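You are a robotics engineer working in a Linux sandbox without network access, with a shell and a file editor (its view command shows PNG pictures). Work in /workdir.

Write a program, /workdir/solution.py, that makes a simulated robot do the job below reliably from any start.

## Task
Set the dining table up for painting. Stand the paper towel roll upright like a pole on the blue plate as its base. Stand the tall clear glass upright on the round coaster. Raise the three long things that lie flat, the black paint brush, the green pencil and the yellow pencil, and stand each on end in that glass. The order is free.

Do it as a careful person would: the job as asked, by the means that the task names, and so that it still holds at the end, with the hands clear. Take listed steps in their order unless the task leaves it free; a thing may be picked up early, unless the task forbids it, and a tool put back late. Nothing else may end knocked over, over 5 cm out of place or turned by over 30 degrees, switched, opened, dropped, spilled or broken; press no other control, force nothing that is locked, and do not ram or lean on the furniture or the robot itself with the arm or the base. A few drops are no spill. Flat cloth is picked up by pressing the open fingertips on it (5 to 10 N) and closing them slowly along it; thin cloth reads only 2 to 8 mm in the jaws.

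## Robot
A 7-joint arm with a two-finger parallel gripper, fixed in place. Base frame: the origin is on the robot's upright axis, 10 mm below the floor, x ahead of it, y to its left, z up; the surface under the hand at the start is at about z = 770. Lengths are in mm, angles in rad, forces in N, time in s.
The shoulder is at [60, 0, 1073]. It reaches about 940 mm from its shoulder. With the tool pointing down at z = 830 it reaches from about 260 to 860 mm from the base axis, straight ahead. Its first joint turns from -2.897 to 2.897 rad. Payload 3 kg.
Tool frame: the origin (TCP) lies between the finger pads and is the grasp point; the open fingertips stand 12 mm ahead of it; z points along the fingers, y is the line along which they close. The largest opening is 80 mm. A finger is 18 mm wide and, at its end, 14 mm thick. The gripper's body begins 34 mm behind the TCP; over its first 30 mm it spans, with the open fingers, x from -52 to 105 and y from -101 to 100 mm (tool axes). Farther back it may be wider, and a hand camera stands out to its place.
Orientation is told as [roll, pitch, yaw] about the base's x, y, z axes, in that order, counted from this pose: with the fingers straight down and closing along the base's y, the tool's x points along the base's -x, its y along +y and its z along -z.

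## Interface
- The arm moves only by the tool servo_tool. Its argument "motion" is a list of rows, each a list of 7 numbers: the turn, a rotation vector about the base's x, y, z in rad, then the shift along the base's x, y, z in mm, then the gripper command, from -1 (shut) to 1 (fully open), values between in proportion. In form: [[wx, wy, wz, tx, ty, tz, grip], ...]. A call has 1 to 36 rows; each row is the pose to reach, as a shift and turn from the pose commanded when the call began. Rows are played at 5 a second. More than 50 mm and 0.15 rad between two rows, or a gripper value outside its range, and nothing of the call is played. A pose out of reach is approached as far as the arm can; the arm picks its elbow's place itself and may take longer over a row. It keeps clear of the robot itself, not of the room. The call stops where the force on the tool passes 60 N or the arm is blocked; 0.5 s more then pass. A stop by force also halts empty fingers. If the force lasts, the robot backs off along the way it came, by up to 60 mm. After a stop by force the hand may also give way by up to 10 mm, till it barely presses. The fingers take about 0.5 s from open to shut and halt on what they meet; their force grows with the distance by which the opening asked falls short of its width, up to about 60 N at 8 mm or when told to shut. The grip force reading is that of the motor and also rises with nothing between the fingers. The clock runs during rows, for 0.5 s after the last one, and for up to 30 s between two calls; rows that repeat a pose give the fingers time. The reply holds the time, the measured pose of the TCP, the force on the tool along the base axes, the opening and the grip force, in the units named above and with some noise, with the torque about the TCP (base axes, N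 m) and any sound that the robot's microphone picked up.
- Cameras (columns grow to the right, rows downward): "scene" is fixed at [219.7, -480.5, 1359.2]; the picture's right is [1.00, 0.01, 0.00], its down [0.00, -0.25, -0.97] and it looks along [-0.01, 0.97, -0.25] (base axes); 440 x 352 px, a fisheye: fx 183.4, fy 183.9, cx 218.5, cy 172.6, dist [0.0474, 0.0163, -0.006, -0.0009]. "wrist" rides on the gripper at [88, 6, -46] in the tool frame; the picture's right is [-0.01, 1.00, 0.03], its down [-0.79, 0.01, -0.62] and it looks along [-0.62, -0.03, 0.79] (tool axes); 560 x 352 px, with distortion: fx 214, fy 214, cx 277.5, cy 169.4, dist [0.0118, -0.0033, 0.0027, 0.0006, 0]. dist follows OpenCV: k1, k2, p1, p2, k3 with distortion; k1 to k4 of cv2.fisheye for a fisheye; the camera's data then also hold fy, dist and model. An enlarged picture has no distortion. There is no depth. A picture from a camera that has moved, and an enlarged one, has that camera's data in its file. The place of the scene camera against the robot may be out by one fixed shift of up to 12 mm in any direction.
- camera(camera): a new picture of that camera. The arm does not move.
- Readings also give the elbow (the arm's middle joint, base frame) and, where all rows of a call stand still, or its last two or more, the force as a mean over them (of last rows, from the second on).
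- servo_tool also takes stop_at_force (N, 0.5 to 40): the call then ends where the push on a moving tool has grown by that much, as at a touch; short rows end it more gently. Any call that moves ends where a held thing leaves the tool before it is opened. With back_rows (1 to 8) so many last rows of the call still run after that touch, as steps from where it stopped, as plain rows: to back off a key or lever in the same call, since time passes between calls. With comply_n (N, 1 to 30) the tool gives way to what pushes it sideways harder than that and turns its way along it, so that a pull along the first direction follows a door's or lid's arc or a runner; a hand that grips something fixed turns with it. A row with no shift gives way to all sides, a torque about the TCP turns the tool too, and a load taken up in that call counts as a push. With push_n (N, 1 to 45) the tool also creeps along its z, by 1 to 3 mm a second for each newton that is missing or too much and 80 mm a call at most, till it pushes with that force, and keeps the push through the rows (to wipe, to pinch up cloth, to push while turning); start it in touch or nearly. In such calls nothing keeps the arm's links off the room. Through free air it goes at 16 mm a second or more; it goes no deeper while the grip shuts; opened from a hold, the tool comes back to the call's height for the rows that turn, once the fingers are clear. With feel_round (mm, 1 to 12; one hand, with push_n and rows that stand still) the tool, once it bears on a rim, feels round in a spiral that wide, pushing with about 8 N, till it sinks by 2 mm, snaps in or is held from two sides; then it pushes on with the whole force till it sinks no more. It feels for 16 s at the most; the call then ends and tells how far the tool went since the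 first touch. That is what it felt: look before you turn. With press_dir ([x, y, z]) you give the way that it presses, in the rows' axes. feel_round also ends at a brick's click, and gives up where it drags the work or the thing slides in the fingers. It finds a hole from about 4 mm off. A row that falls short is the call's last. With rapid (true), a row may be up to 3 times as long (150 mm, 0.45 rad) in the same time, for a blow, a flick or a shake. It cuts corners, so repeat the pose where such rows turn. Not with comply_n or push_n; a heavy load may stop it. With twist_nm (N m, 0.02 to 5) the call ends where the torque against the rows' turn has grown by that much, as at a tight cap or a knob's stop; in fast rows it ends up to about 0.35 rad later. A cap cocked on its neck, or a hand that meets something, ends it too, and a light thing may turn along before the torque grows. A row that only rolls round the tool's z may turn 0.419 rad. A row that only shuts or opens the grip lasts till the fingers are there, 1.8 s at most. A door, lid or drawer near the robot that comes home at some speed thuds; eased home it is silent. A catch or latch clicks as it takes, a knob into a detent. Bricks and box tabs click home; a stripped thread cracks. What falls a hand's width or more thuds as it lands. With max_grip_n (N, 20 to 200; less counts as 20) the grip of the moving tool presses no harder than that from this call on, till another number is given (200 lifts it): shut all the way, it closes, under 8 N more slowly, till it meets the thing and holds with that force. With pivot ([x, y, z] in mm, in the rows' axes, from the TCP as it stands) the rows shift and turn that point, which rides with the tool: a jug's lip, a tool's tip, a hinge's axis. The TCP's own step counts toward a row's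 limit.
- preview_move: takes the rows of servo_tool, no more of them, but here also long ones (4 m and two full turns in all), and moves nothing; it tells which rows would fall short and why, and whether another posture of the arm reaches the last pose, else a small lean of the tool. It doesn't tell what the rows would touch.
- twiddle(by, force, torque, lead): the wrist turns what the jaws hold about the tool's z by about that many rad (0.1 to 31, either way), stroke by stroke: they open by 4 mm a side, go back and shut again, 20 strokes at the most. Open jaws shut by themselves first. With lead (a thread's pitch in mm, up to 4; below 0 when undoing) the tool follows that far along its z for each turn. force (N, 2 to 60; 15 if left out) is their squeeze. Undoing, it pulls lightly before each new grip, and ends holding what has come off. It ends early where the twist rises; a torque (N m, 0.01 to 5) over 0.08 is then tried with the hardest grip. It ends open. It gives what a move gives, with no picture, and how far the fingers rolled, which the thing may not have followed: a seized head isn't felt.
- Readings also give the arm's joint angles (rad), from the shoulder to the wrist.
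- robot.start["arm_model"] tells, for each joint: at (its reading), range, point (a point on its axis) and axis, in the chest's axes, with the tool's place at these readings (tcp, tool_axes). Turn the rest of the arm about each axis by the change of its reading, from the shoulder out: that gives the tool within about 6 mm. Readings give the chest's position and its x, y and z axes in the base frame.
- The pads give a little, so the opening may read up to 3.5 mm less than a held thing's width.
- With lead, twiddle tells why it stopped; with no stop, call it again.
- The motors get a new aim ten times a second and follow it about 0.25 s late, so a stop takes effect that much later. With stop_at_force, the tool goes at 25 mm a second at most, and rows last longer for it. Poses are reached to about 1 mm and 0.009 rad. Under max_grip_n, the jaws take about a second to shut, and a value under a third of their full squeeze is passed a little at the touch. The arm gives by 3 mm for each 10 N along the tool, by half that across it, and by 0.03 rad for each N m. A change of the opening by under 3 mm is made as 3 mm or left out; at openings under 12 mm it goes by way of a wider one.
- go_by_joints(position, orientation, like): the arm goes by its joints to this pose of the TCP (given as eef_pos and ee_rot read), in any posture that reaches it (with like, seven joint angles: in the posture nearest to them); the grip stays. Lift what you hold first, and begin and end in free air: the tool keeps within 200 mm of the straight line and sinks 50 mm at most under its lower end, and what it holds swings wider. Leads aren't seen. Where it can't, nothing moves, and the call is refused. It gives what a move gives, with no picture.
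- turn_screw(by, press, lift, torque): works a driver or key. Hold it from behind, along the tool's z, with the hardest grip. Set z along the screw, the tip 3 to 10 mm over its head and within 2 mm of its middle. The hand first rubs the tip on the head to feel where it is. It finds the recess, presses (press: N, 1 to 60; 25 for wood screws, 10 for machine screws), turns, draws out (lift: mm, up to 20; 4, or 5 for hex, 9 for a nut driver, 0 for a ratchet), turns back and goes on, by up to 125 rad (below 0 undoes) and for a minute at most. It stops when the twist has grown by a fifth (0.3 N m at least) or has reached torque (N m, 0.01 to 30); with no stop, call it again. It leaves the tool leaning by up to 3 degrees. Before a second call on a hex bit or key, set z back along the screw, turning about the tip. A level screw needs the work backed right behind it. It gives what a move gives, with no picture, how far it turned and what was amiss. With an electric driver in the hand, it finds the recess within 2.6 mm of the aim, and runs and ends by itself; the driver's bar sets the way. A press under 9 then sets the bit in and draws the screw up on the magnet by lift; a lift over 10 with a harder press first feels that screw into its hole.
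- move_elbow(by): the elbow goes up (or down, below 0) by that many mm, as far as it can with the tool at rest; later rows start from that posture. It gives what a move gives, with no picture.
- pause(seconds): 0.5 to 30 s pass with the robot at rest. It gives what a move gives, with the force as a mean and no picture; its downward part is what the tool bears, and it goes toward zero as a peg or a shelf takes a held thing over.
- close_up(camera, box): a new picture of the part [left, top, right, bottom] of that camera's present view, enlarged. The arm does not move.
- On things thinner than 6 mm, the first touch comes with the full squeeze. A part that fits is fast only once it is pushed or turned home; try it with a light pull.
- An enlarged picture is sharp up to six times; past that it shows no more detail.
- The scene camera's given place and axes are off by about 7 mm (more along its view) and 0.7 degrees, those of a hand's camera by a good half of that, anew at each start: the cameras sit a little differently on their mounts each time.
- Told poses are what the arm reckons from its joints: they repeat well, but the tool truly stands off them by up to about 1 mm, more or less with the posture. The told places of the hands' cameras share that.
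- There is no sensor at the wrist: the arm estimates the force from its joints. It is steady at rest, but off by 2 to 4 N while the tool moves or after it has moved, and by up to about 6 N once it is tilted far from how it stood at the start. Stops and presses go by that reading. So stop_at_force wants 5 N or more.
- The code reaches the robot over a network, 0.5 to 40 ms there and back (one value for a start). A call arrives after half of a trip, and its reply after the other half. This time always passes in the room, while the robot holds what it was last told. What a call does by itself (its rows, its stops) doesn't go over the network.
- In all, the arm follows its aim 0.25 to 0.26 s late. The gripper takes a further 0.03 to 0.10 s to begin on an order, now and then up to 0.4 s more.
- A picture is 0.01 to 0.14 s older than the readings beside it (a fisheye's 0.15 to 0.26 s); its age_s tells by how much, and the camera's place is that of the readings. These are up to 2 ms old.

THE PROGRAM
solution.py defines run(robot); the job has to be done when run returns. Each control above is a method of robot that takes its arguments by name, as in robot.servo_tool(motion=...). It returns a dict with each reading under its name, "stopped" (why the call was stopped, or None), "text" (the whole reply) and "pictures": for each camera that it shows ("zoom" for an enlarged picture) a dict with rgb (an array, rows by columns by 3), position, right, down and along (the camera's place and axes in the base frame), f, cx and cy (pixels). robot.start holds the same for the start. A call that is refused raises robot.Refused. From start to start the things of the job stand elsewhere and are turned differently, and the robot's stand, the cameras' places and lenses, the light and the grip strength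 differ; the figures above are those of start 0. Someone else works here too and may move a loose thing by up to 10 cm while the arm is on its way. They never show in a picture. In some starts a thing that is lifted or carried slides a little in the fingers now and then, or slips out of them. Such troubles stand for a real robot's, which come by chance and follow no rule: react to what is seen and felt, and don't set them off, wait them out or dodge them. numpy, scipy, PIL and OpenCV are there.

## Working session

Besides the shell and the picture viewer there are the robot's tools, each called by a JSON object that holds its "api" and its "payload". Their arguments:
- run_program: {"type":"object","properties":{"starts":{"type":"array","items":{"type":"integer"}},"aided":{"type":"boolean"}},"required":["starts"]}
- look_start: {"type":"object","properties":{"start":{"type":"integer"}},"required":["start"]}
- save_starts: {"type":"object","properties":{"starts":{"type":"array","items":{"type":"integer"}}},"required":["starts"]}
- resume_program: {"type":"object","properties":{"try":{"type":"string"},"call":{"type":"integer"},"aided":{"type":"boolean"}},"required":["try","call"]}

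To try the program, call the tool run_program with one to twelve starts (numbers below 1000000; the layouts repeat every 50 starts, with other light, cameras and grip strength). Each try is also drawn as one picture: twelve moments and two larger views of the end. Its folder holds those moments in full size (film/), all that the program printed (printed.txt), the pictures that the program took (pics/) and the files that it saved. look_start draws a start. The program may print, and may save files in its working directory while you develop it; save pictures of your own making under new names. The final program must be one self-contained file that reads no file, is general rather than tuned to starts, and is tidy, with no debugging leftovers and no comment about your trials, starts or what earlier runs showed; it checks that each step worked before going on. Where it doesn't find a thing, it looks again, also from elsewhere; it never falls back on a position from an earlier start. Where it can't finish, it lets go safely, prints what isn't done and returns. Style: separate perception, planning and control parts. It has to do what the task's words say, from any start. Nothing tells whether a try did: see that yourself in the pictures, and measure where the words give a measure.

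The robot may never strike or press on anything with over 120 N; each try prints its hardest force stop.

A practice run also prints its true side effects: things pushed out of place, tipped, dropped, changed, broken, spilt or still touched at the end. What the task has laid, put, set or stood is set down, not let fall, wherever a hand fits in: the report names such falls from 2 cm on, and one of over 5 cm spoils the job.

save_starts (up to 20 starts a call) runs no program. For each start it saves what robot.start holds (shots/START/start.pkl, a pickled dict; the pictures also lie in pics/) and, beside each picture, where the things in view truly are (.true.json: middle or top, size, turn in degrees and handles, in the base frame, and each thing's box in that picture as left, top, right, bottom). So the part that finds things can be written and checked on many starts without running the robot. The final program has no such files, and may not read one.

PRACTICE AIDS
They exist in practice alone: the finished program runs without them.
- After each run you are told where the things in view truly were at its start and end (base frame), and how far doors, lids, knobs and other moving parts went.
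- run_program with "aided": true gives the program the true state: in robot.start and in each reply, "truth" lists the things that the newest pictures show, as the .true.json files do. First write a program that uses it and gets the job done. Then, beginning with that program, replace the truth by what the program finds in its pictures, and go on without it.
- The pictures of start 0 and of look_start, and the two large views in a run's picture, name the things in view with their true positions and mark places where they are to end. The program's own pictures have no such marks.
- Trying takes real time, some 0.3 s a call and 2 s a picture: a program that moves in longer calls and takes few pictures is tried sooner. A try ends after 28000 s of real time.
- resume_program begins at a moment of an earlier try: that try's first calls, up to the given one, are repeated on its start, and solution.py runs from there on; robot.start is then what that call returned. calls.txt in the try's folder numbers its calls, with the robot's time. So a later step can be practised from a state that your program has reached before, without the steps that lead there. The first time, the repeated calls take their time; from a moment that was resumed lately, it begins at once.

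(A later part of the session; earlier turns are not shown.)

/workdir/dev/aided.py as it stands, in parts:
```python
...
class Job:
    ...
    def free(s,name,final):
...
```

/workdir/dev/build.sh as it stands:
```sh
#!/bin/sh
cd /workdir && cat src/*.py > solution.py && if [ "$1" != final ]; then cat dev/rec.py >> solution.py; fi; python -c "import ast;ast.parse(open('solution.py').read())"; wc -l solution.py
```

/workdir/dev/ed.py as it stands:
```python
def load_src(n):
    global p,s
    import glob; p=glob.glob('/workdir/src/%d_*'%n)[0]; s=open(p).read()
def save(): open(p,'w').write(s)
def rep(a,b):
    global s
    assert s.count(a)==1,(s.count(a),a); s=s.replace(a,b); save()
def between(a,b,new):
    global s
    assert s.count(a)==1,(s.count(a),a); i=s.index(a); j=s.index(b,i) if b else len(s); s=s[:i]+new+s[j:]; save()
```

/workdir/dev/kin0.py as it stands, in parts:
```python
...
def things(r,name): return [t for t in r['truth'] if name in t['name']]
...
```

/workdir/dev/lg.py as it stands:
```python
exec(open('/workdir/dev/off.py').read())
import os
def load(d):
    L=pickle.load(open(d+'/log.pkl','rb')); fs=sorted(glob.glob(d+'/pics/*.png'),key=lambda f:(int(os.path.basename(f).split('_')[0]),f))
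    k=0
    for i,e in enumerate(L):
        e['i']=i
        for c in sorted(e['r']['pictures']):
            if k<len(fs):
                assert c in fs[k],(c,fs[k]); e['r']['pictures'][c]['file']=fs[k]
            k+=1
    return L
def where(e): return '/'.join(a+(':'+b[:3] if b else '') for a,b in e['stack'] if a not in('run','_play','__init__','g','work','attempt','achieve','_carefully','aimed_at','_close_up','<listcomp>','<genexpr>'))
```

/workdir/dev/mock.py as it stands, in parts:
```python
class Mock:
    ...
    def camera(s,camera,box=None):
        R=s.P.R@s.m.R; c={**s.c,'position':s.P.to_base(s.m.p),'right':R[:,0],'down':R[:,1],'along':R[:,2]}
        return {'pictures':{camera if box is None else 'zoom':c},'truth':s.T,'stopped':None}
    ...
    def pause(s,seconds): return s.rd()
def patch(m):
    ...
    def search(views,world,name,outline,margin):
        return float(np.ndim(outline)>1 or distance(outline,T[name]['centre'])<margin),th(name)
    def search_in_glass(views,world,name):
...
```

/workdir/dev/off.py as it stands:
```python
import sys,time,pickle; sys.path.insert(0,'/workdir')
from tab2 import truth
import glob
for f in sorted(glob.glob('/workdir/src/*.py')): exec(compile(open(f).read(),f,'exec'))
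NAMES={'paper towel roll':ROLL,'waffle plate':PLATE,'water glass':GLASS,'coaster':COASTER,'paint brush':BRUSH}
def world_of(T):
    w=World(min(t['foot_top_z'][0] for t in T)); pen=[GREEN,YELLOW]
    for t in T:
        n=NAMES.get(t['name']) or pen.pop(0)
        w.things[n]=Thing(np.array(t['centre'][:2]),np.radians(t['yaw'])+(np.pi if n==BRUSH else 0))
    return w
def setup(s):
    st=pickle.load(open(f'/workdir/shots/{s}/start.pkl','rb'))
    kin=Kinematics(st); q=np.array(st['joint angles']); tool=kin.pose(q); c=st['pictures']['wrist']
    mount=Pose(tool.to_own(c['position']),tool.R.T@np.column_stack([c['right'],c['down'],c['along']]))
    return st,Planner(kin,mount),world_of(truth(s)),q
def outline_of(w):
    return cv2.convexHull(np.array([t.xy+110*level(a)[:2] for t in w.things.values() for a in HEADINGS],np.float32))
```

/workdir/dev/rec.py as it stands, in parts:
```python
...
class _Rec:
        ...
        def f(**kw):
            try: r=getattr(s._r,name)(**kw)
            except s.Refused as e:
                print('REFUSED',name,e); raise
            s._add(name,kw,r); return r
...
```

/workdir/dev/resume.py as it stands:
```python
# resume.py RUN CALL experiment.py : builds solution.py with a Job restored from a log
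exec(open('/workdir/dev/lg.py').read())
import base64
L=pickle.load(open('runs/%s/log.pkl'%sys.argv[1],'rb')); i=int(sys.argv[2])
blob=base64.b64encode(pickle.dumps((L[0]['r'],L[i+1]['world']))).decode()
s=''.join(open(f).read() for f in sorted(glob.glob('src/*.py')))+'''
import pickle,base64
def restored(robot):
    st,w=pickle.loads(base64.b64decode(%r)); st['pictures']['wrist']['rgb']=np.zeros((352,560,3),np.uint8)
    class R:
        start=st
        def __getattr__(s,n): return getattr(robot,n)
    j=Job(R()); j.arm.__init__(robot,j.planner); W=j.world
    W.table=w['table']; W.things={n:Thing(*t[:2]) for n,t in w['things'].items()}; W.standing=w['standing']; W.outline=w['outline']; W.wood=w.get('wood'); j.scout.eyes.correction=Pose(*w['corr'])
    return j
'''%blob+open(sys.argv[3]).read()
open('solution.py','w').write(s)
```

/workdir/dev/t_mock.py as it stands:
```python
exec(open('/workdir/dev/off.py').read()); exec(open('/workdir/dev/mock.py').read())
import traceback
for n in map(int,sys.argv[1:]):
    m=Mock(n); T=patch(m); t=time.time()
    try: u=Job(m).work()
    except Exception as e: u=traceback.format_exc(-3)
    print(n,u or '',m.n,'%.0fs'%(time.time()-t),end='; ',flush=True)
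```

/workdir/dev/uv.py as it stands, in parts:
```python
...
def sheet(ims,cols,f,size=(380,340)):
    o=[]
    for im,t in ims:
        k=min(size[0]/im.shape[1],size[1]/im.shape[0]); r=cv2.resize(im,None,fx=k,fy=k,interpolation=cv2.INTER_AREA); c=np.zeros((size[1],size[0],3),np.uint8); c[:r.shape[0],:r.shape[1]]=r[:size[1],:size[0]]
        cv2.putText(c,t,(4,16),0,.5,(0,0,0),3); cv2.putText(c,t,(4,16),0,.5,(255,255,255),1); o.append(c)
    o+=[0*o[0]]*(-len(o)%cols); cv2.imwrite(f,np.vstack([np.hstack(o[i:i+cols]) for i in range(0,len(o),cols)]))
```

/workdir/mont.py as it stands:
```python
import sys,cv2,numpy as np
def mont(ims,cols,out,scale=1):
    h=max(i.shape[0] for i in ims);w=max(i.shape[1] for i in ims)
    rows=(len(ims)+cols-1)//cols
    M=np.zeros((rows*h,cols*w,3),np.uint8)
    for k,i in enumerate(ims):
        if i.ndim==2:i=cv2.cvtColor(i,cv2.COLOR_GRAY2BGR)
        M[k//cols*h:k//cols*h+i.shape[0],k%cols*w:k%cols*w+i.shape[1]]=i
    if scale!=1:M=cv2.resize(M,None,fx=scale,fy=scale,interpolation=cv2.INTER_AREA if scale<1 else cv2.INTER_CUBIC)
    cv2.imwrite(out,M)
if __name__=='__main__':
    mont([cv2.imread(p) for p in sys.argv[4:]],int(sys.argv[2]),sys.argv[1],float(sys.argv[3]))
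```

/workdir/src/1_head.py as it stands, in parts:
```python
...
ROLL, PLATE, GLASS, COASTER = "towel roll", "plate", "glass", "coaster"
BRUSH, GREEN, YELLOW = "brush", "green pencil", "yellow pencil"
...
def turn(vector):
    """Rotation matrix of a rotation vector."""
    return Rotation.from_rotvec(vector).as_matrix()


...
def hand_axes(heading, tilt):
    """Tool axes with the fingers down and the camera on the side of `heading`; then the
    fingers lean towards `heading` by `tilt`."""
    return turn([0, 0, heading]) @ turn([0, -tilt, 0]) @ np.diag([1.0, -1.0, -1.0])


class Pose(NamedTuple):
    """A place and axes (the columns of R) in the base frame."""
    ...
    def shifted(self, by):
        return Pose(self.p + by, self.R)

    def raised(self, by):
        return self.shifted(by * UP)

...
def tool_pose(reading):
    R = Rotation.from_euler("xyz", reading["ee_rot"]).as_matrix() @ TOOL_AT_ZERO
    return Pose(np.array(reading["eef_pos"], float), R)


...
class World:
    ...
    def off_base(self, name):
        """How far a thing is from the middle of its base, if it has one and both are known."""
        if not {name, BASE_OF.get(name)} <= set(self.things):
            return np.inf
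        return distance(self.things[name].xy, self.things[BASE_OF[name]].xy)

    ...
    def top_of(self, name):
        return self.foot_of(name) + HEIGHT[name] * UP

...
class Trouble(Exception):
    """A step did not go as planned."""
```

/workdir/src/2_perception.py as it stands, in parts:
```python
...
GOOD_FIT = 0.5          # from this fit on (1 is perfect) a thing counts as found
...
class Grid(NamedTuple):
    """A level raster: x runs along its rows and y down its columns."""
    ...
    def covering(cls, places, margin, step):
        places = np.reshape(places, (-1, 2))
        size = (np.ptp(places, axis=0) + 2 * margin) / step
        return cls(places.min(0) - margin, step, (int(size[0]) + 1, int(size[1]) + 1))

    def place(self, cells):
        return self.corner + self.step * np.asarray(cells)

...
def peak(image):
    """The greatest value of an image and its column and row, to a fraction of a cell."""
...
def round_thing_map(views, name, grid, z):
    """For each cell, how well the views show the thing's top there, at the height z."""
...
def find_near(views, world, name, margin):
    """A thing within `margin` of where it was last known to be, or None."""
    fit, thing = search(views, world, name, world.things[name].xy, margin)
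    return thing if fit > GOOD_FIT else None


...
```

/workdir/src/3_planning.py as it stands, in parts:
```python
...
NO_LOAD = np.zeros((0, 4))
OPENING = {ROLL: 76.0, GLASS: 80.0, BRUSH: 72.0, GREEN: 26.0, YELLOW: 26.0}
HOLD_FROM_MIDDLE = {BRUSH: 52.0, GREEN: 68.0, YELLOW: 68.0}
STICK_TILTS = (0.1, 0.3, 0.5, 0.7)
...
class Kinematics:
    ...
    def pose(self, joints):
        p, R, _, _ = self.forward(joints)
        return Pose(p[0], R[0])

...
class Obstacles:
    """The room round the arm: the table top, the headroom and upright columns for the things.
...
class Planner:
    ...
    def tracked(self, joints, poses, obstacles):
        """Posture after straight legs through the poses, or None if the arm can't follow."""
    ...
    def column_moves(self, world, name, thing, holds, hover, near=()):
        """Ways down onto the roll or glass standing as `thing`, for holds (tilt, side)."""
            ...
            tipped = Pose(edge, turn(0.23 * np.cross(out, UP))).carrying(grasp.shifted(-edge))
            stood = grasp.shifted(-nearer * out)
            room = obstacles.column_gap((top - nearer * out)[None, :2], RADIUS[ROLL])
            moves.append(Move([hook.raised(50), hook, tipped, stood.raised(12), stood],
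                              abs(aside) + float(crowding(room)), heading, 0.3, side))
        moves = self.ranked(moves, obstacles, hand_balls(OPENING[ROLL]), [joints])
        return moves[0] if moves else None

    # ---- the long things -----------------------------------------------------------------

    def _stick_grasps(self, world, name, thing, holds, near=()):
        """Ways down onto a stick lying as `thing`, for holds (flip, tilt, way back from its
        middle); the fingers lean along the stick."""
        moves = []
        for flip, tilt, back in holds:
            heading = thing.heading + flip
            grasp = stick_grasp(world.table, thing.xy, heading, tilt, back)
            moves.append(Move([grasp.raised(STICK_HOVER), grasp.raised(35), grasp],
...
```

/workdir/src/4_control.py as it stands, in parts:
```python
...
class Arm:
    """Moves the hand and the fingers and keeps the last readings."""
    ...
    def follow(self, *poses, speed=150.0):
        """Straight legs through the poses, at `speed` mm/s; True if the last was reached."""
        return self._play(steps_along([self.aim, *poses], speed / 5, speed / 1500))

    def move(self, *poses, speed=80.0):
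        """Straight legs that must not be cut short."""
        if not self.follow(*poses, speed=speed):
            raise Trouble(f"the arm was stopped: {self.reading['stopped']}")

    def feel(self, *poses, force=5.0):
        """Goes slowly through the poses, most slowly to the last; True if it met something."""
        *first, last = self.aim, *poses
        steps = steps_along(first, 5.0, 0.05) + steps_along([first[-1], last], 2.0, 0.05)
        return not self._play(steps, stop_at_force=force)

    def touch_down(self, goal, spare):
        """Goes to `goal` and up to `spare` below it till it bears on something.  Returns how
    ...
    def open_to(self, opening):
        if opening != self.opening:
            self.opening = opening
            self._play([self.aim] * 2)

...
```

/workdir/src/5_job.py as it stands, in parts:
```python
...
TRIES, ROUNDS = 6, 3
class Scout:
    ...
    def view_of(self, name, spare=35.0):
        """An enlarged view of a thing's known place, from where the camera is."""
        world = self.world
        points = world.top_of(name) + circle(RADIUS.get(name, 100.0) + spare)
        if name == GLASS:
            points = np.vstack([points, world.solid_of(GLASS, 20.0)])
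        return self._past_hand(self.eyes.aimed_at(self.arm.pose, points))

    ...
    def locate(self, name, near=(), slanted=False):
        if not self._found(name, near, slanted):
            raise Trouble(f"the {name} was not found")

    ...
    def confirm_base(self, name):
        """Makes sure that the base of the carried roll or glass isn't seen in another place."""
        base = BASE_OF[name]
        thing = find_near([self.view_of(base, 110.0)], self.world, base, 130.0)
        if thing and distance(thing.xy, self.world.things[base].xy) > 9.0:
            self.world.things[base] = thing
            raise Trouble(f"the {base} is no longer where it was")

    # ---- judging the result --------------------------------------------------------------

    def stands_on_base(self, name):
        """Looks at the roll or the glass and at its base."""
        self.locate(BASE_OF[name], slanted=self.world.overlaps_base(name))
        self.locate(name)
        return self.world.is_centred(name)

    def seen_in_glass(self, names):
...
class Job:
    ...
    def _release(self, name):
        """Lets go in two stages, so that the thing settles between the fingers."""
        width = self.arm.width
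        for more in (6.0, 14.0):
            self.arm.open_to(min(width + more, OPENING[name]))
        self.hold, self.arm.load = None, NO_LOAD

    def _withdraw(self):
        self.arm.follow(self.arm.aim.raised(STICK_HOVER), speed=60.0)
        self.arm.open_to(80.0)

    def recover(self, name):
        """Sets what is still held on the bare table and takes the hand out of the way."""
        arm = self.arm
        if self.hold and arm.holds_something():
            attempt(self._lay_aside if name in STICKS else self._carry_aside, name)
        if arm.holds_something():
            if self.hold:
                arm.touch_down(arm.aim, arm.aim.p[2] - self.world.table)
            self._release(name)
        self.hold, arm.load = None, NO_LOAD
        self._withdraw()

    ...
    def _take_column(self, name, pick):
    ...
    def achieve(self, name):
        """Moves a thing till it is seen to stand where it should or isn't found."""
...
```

View /tmp/s.png

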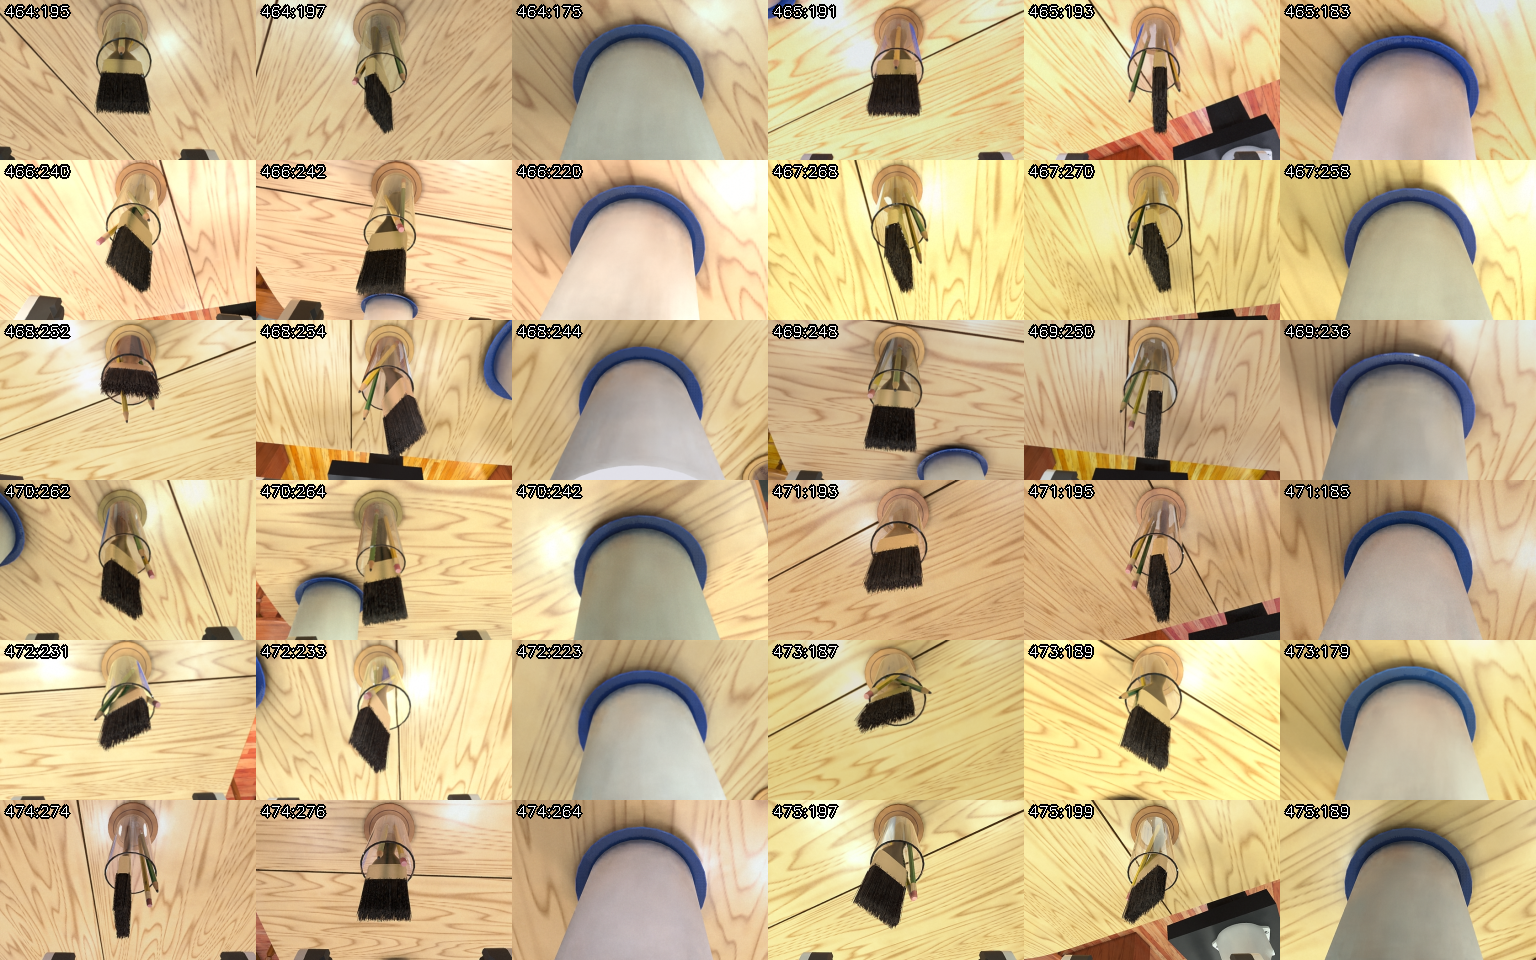

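```bash
cd /workdir && export OMP_NUM_THREADS=1 OPENBLAS_NUM_THREADS=1 && cat > /tmp/c.py <<'EOF'
exec(open('/workdir/dev/uv.py').read())
L=load('runs/031_start474'); ims=[]
for i in (66,67,69,71,72,73,76,80):
    for c,p in L[i]['r']['pictures'].items(): ims.append((cv2.imread(p['file']),str(i)+c))
print([t for _,t in ims])
sheet(ims,4,'/tmp/s.png',(376,280))
EOF
python /tmp/c.py
```

```text
['76zoom', '80zoom']
```

View /tmp/s.png

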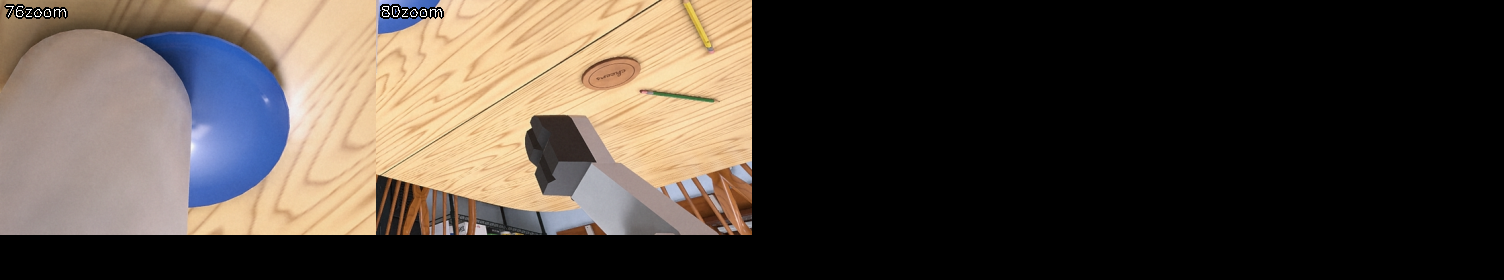

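```bash
cd /workdir && export OMP_NUM_THREADS=1 OPENBLAS_NUM_THREADS=1 && cat > /tmp/c.py <<'EOF'
exec(open('/workdir/dev/lg.py').read())
for d in sorted(glob.glob('runs/02[12]_*')+glob.glob('runs/031_*')):
    L=pickle.load(open(d+'/log.pkl','rb')); o=[]
    for i,e in enumerate(L):
        if '_release:tow' in where(e) and '_release' not in where(L[i+1]):
            g=max(k for k in range(i) if 'grip' in where(L[k])); F=lambda k:L[k]['r']['contact_force']
            o.append('t%.2f w%.0f>%.0f lift %.1f rel %.1f(%.1f) up %.1f(%.1f)'%(e['world']['tilt'] or 0,L[g]['r']['gripper_width'],L[i-2]['r']['gripper_width'],F(g+1)[2],F(i)[2],np.hypot(*F(i)[:2]),F(i+1)[2],np.hypot(*F(i+1)[:2])))
    print(d[-3:],' | '.join(o))
EOF
python /tmp/c.py; cat > /tmp/x.py <<'EOF'
def run(robot):
    j=restored(robot); a=j.arm
    def shot(t):
        r=robot.pause(seconds=.5); print(t,np.round(r['eef_pos']),r['contact_force'],r['ft_torque'],r['gripper_width'])
        cv2.imwrite('x_%s_w.png'%t,robot.camera(camera='wrist')['pictures']['wrist']['rgb'][...,::-1])
        cv2.imwrite('x_%s_s.png'%t,robot.close_up(camera='scene',box=[290,90,440,250])['pictures']['zoom']['rgb'][...,::-1])
    shot('0'); a.follow(a.aim.raised(60),speed=60.); shot('1'); a.open_to(80.); a.follow(a.aim.raised(40),speed=60.); shot('2')
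EOF
python dev/resume.py 031_start474 71 /tmp/x.py; sed -n 68,74p runs/031_start474/calls.txt | cut -c1-150
```

```text
400 t0.52 w52>52 lift -5.4 rel -1.5(0.3) up -3.6(0.6) | t0.15 w52>51 lift -6.0 rel -3.3(0.6) up -1.8(2.9)
401 t0.15 w53>51 lift -6.3 rel -1.0(3.3) up -0.5(1.5) | t0.15 w52>51 lift -4.9 rel -1.8(2.8) up -1.7(4.7)
422 t0.42 w56>52 lift -5.1 rel 1.4(0.7) up -1.2(1.3)
436 t0.42 w54>54 lift -6.6 rel -0.8(1.9) up -2.5(3.0)
452 t0.15 w56>55 lift -3.3 rel 0.7(1.0) up -0.2(2.1)
453 t0.15 w57>55 lift -4.6 rel 0.4(1.4) up -1.1(1.5)
454 t0.30 w60>60 lift -3.4 rel 0.3(1.5) up -0.2(1.3)
455 t0.52 w58>54 lift -4.9 rel 3.8(3.0) up -0.8(0.8) | t0.15 w53>52 lift -6.0 rel -0.3(0.6) up 0.2(1.0)
456 t0.52 w58>56 lift -3.6 rel -0.8(1.6) up -1.9(1.6) | t0.15 w55>53 lift -3.9 rel 0.0(0.6) up -0.6(0.9)
457 t0.15 w55>54 lift -7.1 rel -1.4(0.7) up -1.3(0.9)
458 t0.30 w59>58 lift -6.2 rel -0.7(0.4) up -0.7(2.1)
459 t0.15 w58>56 lift -1.8 rel 1.0(0.9) up 1.3(0.9)
460 t0.15 w55>54 lift -5.2 rel -0.1(0.8) up -1.8(1.9)
461 t0.15 w52>50 lift -5.0 rel -1.3(1.1) up -2.6(1.8)
462 
463 t0.42 w52>51 lift -1.8 rel 1.8(2.5) up 1.4(1.1)
464 t0.15 w57>57 lift -4.6 rel 1.7(2.5) up -0.4(1.8)
465 t0.42 w56>55 lift -2.5 rel 1.0(2.2) up -0.6(2.1)
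466 t0.15 w53>52 lift -3.3 rel 0.2(0.3) up -1.1(1.3)
467 t0.15 w52>51 lift -3.5 rel -1.5(1.3) up -1.6(0.5) | t0.15 w54>52 lift -3.3 rel -2.1(0.2) up -0.1(0.1)
468 t0.15 w52>52 lift -2.5 rel 0.4(0.4) up -0.2(0.5)
469 t0.30 w54>51 lift -5.0 rel 0.7(1.3) up -0.3(0.6) | t0.30 w57>54 lift -4.8 rel 0.4(1.6) up -1.2(1.2) | t0.30 w54>53 lift -5.1 rel 0.0(0.7) up -1.9(0.5)
470 t0.42 w58>54 lift -2.8 rel 2.8(0.9) up -1.1(1.1) | t0.15 w55>54 lift -4.4 rel 2.0(0.1) up -0.5(0.2)
471 t0.30 w58>56 lift -7.8 rel -0.6(1.0) up 0.5(1.6)
472 t0.42 w60>60 lift -3.1 rel 0.2(1.4) up -0.5(0.4)
473 t0.30 w58>58 lift -2.4 rel 0.8(1.6) up 0.1(1.9)
474 t0.42 w60>54 lift -7.1 rel 0.2(1.8) up -6.2(3.3) | t0.15 w55>53 lift -3.9 rel 0.3(3.6) up -1.0(1.6) | t0.15 w59>52 lift -4.2 rel -2.4(1.3) up -2.0(3.5)
475 t0.15 w55>52 lift -3.1 rel 0.2(0.8) up -1.4(0.6)
68 106.5 s close_up
69 109.6 s servo_tool
70 110.7 s servo_tool
71 111.9 s servo_tool
72 113.4 s servo_tool
73 115.0 s servo_tool
74 115.9 s go_by_joints
```

{"api": "resume_program", "payload": {"try": "031_start474", "call": 71}}

```text
start 474: the program ran to its end; ended at 120 s after 12 calls; force stops 0; side effects: paper towel is still touched; picture: runs/032_start474/film.png
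truly, at the start (base frame, mm): paper towel roll middle [919.0, -83.0, 897.0], turned 78.0 degrees; waffle plate middle [704.0, -363.0, 770.0], turned -84.0 degrees; water glass middle [894.0, 221.0, 828.0], turned 174.0 degrees; coaster middle [693.0, 113.0, 761.0], turned -26.0 degrees; paint brush middle [372.0, -217.0, 766.0], turned -104.0 degrees; pencil middle [675.0, 294.0, 762.0], turned 107.0 degrees; pencil middle [546.0, 122.0, 762.0], turned -107.0 degrees
truly, at the end (base frame, mm): paper towel roll middle [710.0, -371.0, 1008.0], turned 111.0 degrees; waffle plate middle [706.0, -366.0, 770.0], turned -80.0 degrees; water glass middle [894.0, 221.0, 828.0], turned 174.0 degrees; coaster middle [693.0, 113.0, 761.0], turned -26.0 degrees; paint brush middle [372.0, -217.0, 766.0], turned -104.0 degrees
0 [ 669. -398. 1042.] [0.4, -1.7, 1.5] [0.24, -0.07, -0.02] 67.6
1 [ 669. -398. 1100.] [-0.6, 0.9, -5.2] [-0.03, 0.03, 0.02] 67.6
2 [ 669. -398. 1140.] [-0.3, 0.0, -7.5] [-0.01, 0.04, -0.01] 79.8
```

```bash
cd /workdir && cat > /tmp/c.py <<'EOF'
exec(open('/workdir/dev/uv.py').read())
d=sorted(glob.glob('runs/*'))[-1]
sheet([(cv2.imread(f),f[-7:-4]) for k in 'ws' for f in sorted(glob.glob(d+'/x_*_%s.png'%k))],3,'/tmp/s.png',(480,310))
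EOF
python /tmp/c.py
```

```text
(no output)
```

View /tmp/s.png

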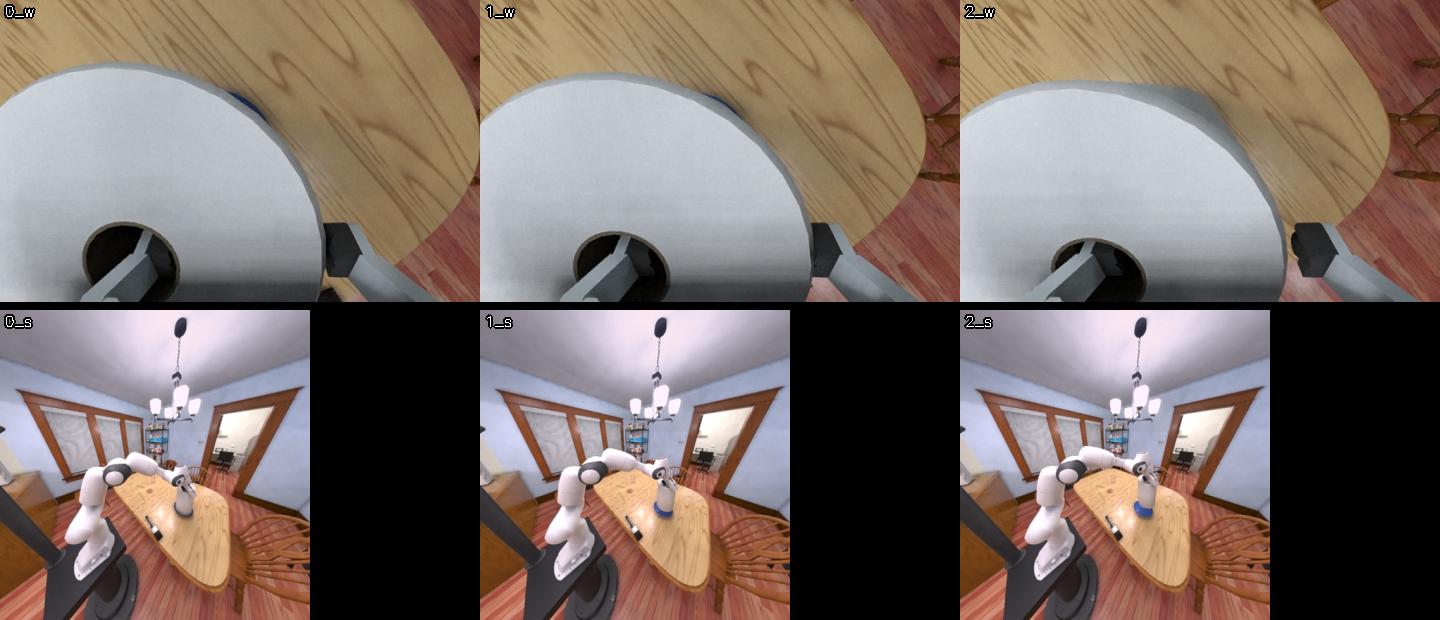

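```bash
cd /workdir && export OMP_NUM_THREADS=1 OPENBLAS_NUM_THREADS=1 && cat > /tmp/x.py <<'EOF'
def run(robot):
    j=restored(robot); a=j.arm; W=j.world
    def shot(t):
        r=robot.pause(seconds=.5); v=j.scout.view_of(ROLL); g=Grid.covering(W.things[ROLL].xy,140,1.); o=[]
        for dz in range(-6,40,3):
            f,c=peak(round_thing_map([v],ROLL,g,W.top_of(ROLL)[2]+dz)); o.append((round(f,2),dz,np.round(g.place(c)).tolist()))
        print(t,np.round(r['eef_pos']),r['contact_force'],r['gripper_width'],max(o))
        cv2.imwrite('x_%s_w.png'%t,robot.close_up(camera='wrist',box=[60,230,260,352])['pictures']['zoom']['rgb'][...,::-1])
    home=a.aim; shot('0')
    a.follow(home.shifted(-18*home.R[:,2]),speed=40.); shot('1')
    a.feel(home); a.follow(Pose(home.p,hand_axes(np.radians(315),0.1)),speed=60.); shot('2')
    a.follow(a.aim.raised(18),speed=40.); shot('3')
EOF
python dev/resume.py 031_start474 71 /tmp/x.py; python - <<'EOF'
exec(open('/workdir/dev/lg.py').read())
L=pickle.load(open('runs/031_start474/log.pkl','rb')); R=tool_pose(L[71]['r']).R; print(np.degrees(np.arctan2(R[1,2],R[0,2])))
EOF
```

```text
-45.543529929352296
```

{"api": "resume_program", "payload": {"try": "031_start474", "call": 71}}

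```text
start 474: the program ran to its end; ended at 125 s after 16 calls; force stops 0; side effects: none; picture: runs/033_start474/film.png
truly, at the start (base frame, mm): paper towel roll middle [919.0, -83.0, 897.0], turned 78.0 degrees; waffle plate middle [704.0, -363.0, 770.0], turned -84.0 degrees; water glass middle [894.0, 221.0, 828.0], turned 174.0 degrees; coaster middle [693.0, 113.0, 761.0], turned -26.0 degrees; paint brush middle [372.0, -217.0, 766.0], turned -104.0 degrees; pencil middle [675.0, 294.0, 762.0], turned 107.0 degrees; pencil middle [546.0, 122.0, 762.0], turned -107.0 degrees
truly, at the end (base frame, mm): paper towel roll middle [704.0, -368.0, 910.0], turned 97.0 degrees; waffle plate middle [707.0, -370.0, 770.0], turned -79.0 degrees; water glass middle [894.0, 221.0, 828.0], turned 174.0 degrees; coaster middle [693.0, 113.0, 761.0], turned -26.0 degrees; paint brush middle [372.0, -217.0, 766.0], turned -104.0 degrees; pencil middle [675.0, 294.0, 762.0], turned 107.0 degrees
0 [ 669. -398. 1042.] [0.4, -1.7, 1.5] 67.6 (0.82, -6, [706.0, -355.0])
1 [ 664. -393. 1056.] [-0.9, -0.6, -5.8] 67.6 (0.82, -6, [696.0, -336.0])
2 [ 668. -398. 1042.] [-0.9, 1.4, 0.1] 67.6 (0.7, 0, [699.0, -364.0])
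3 [ 668. -398. 1059.] [-2.4, 2.2, -2.3] 67.6 (0.86, 0, [699.0, -363.0])
```

```bash
cd /workdir && export OMP_NUM_THREADS=1 OPENBLAS_NUM_THREADS=1 && cat > /tmp/e.py <<'EOF'
exec(open('/workdir/dev/ed.py').read())
load_src(3)
rep('''    # ---- the long things -----------------------------------------------------------------
''','''    def rockings(self, world, pose, joints):
        """Other tilts that the hand can take on the spot, with a finger in the roll's core."""
        tilt, obstacles = np.arcsin(pose.R[2, 0]), Obstacles(world, without=[ROLL])
        rocked = [Pose(pose.p, pose.R @ turn([0, other - tilt, 0])) for other in (0.3, 0.15, 0.0)]
        return [other for other in rocked
                if self.tracked(joints, [pose, other], obstacles) is not None]

    # ---- the long things -----------------------------------------------------------------
''')
load_src(5)
rep('''    # ---- judging the result ---''','''    def roll_is_lifted(self, by):
        lifted = replace(self.world, table=self.world.table + by)
        return find_near([self.view_of(ROLL)], lifted, ROLL, 12.0) is not None

    # ---- judging the result ---''')
rep('''        self.hold, self.arm.load = None, NO_LOAD

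    def _withdraw''','''        self.hold, self.arm.load = None, NO_LOAD
        if name == ROLL:
            self._leave_core()

    def _leave_core(self):
        """Draws the finger out of the roll's core; if it is wedged there, rocks it free."""
        arm, standing, rise = self.arm, self.arm.aim, 30.0
        for _ in range(TRIES):
            arm.follow(standing.raised(rise), speed=60.0)
            if not self.scout.roll_is_lifted(rise):
                return
            arm.touch_down(standing, 0.0)
            pulling = standing.raised(4.0)
            arm.follow(pulling, *self.planner.rockings(self.world, pulling, arm.joints), speed=60.0)
        raise Trouble("it hangs on the finger")

    def _withdraw''')
EOF
python /tmp/e.py; cat > /tmp/x.py <<'EOF'
_s=search
def search(*a):
    r=_s(*a)
    if a[-1]==12.: print('  lifted?',round(r[0],2),np.round(r[1].xy-a[3]))
    return r
def run(robot):
    j=restored(robot); a=j.arm; W=j.world
    j._leave_core(); j._withdraw(); print(j.scout.stands_on_base(ROLL),W.off_base(ROLL))
    for tilt,side in ((0.,1),(0.,-1),(.15,1),(.3,-1),(.42,-1),(.6,1)):
        pick=j.planner.column_moves(W,ROLL,W.things[ROLL],[(tilt,side)],65.,[a.joints])[0]
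        j._take_column(ROLL,pick); print(tilt,side,a.width); h=a.aim; a.move(h.raised(30)); j.scout.roll_is_lifted(30.); print('  touch',a.touch_down(h,8.)); j._release(ROLL); j._withdraw(); j.scout.locate(ROLL)
EOF
python dev/resume.py 031_start474 71 /tmp/x.py
```

```text
(no output)
```

{"api": "resume_program", "payload": {"try": "031_start474", "call": 71}}

```text
start 474: the program ran to its end; ended at 264 s after 118 calls; force stops 0; side effects: none; picture: runs/034_start474/film.png
truly, at the start (base frame, mm): paper towel roll middle [919.0, -83.0, 897.0], turned 78.0 degrees; waffle plate middle [704.0, -363.0, 770.0], turned -84.0 degrees; water glass middle [894.0, 221.0, 828.0], turned 174.0 degrees; coaster middle [693.0, 113.0, 761.0], turned -26.0 degrees; paint brush middle [372.0, -217.0, 766.0], turned -104.0 degrees; pencil middle [675.0, 294.0, 762.0], turned 107.0 degrees; pencil middle [546.0, 122.0, 762.0], turned -107.0 degrees
truly, at the end (base frame, mm): paper towel roll middle [696.0, -357.0, 910.0], turned 90.0 degrees; waffle plate middle [695.0, -355.0, 770.0], turned -88.0 degrees; water glass middle [894.0, 221.0, 828.0], turned 174.0 degrees; coaster middle [693.0, 113.0, 761.0], turned -26.0 degrees; paint brush middle [372.0, -217.0, 766.0], turned -104.0 degrees; pencil middle [546.0, 122.0, 762.0], turned -107.0 degrees
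  lifted? 0.58 [-2. -2.]
  lifted? 0.0 [-107. -107.]
True 10.505735378605378
0.0 1 55.5
  lifted? 0.28 [-11.  -2.]
  touch 5.194524103720596
  lifted? 0.0 [ 4. -3.]
0.0 -1 55.1
  lifted? 0.34 [-11.   0.]
  touch 2.4945241037205506
  lifted? 0.0 [-107. -107.]
0.15 1 56.6
  lifted? 0.25 [11.  3.]
  touch -0.7197616105652287
  lifted? 0.0 [-5.  9.]
0.3 -1 55.5
  lifted? 0.39 [-12.   0.]
  touch 1.5659526751492194
  lifted? 0.0 [-107. -107.]
0.42 -1 53.6
  lifted? 0.38 [-12.   0.]
  touch 1.3945241037206415
  lifted? 0.0 [-107. -107.]
0.6 1 58.9
  lifted? 0.43 [12.  0.]
  touch 3.5
  lifted? 0.05 [11. -4.]
```

```bash
cd /workdir && export OMP_NUM_THREADS=1 OPENBLAS_NUM_THREADS=1 && cat > /tmp/e.py <<'EOF'
exec(open('/workdir/dev/ed.py').read())
load_src(5)
rep('''        lifted = replace(self.world, table=self.world.table + by)
        return find_near([self.view_of(ROLL)], lifted, ROLL, 12.0) is not None
''','''        """Whether there is any sign of the roll's core that much over where it should be."""
        lifted = replace(self.world, table=self.world.table + by)
        fit, _ = search([self.view_of(ROLL)], lifted, ROLL, lifted.things[ROLL].xy, 14.0)
        return fit > 0.4 * GOOD_FIT
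''')
load_src(3)
rep('HOLD_FROM_MIDDLE = {BRUSH: 52.0, GREEN: 68.0, YELLOW: 68.0}','''# The brush is held so high that the fingers stay over the tops of the pencils in the glass.
HOLD_FROM_MIDDLE = {BRUSH: 78.0, GREEN: 68.0, YELLOW: 68.0}''')
EOF
python /tmp/e.py; cat > /tmp/x.py <<'EOF'
_t=Arm.touch_down
def td(s,*a):
    r=_t(s,*a); print('touch',r,s.width); return r
Arm.touch_down=td
def run(robot):
    j=restored(robot); a=j.arm; W=j.world
    j.achieve(BRUSH); print(list(W.standing))
EOF
python dev/resume.py 031_start473 147 /tmp/x.py; grep -n "search brush" runs/031_start470/dbg.txt
```

```text
20:48 search brush<find_on_table 0.76 (439.7 -0.5 h99)
97:174 search brush<find_near 0.78 (438.9 -0.6 h99)
112:211 search brush<find_near 0.84 (805.2 230.6 h17)
```

{"api": "resume_program", "payload": {"try": "031_start473", "call": 147}}

```text
start 473: the program ran to its end; ended at 288 s after 29 calls; force stops 0; side effects: none; picture: runs/035_start473/film.png
truly, at the start (base frame, mm): paper towel roll middle [852.0, -127.0, 908.0], turned -108.0 degrees; waffle plate middle [783.0, -401.0, 781.0], turned -86.0 degrees; water glass middle [870.0, 53.0, 839.0], turned 122.0 degrees; coaster middle [671.0, 12.0, 772.0], turned -118.0 degrees; paint brush middle [338.0, -171.0, 777.0], turned -124.0 degrees; pencil middle [683.0, 275.0, 773.0], turned 161.0 degrees; pencil middle [469.0, 218.0, 773.0], turned -137.0 degrees
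truly, at the end (base frame, mm): paper towel roll middle [781.0, -402.0, 922.0], turned -108.0 degrees; waffle plate middle [783.0, -401.0, 781.0], turned -86.0 degrees; water glass middle [670.0, 9.0, 846.0], turned 77.0 degrees; coaster middle [671.0, 12.0, 772.0], turned -118.0 degrees; paint brush middle [670.0, 13.0, 895.0], turned 107.0 degrees; pencil middle [655.0, 17.0, 867.0], turned -144.0 degrees; pencil middle [670.0, -2.0, 866.0], turned 40.0 degrees
touch 1.142127895010617 72.1
touch 3.7079970511691727 49.7
['green pencil', 'yellow pencil', 'brush']
```

```bash
cd /workdir && export OMP_NUM_THREADS=1 OPENBLAS_NUM_THREADS=1 && python dev/resume.py 031_start470 172 /tmp/x.py
```

```text
(no output)
```

{"api": "resume_program", "payload": {"try": "031_start470", "call": 172}}

```text
start 470: the program ran to its end; ended at 328 s after 28 calls; force stops 0; side effects: none; picture: runs/036_start470/film.png
truly, at the start (base frame, mm): paper towel roll middle [894.0, -160.0, 905.0], turned 13.0 degrees; waffle plate middle [549.0, -254.0, 778.0], turned 95.0 degrees; water glass middle [789.0, 329.0, 836.0], turned -62.0 degrees; coaster middle [690.0, -4.0, 769.0], turned -97.0 degrees; paint brush middle [438.0, 0.0, 774.0], turned -81.0 degrees; pencil middle [602.0, 270.0, 770.0], turned -67.0 degrees; pencil middle [536.0, 227.0, 770.0], turned -95.0 degrees
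truly, at the end (base frame, mm): paper towel roll middle [549.0, -255.0, 919.0], turned -45.0 degrees; waffle plate middle [550.0, -255.0, 778.0], turned 95.0 degrees; water glass middle [691.0, -3.0, 843.0], turned -107.0 degrees; coaster middle [690.0, -3.0, 769.0], turned -97.0 degrees; paint brush middle [686.0, -6.0, 892.0], turned 15.0 degrees; pencil middle [684.0, 20.0, 867.0], turned 118.0 degrees; pencil middle [704.0, 13.0, 867.0], turned -114.0 degrees
touch 0.8431855749869328 72.2
touch 0.753104755094796 49.5
['green pencil', 'yellow pencil', 'brush']
```

```bash
cd /workdir && export OMP_NUM_THREADS=1 OPENBLAS_NUM_THREADS=1 && sed -i 's/        return float(np.ndim(outline)>1 or/        return float(margin!=14) * float(np.ndim(outline)>1 or/' dev/mock.py && (python dev/t_mock.py $(seq 0 24) > /tmp/m0.txt 2>&1 & python dev/t_mock.py $(seq 25 49) > /tmp/m1.txt 2>&1; wait); cat /tmp/m0.txt /tmp/m1.txt | uniq -c | cut -c1-400; dev/build.sh
```

```text
      1 0  134 8s; 1  124 7s; 2  118 8s; 3  124 7s; 4  120 7s; 5  150 10s; 6  136 9s; 7  116 8s; 8  127 9s; 9  124 8s; 10  132 9s; 11  126 8s; 12  132 9s; 13  117 7s; 14  124 8s; 15  119 8s; 16  117 7s; 17  116 7s; 18  122 7s; 19  121 7s; 20  120 7s; 21  125 7s; 22 ['green pencil'] 325 24s; 23  121 7s; 24  122 7s; 25  123 7s; 26  137 9s; 27  127 6s; 28  129 7s; 29  153 10s; 30  117 8s; 31  118 8s;
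2084 solution.py
```

```bash
cut -c80-600 /tmp/m1.txt
```

```text
8 8s; 32  122 8s; 33  155 9s; 34  127 8s; 35  116 7s; 36 ['green pencil'] 321 22s; 37  122 8s; 38  119 7s; 39  125 7s; 40  128 9s; 41  121 8s; 42  136 9s; 43  120 8s; 44  121 15s; 45  123 9s; 46  121 8s; 47  130 11s; 48  120 7s; 49  139 9s; 
```

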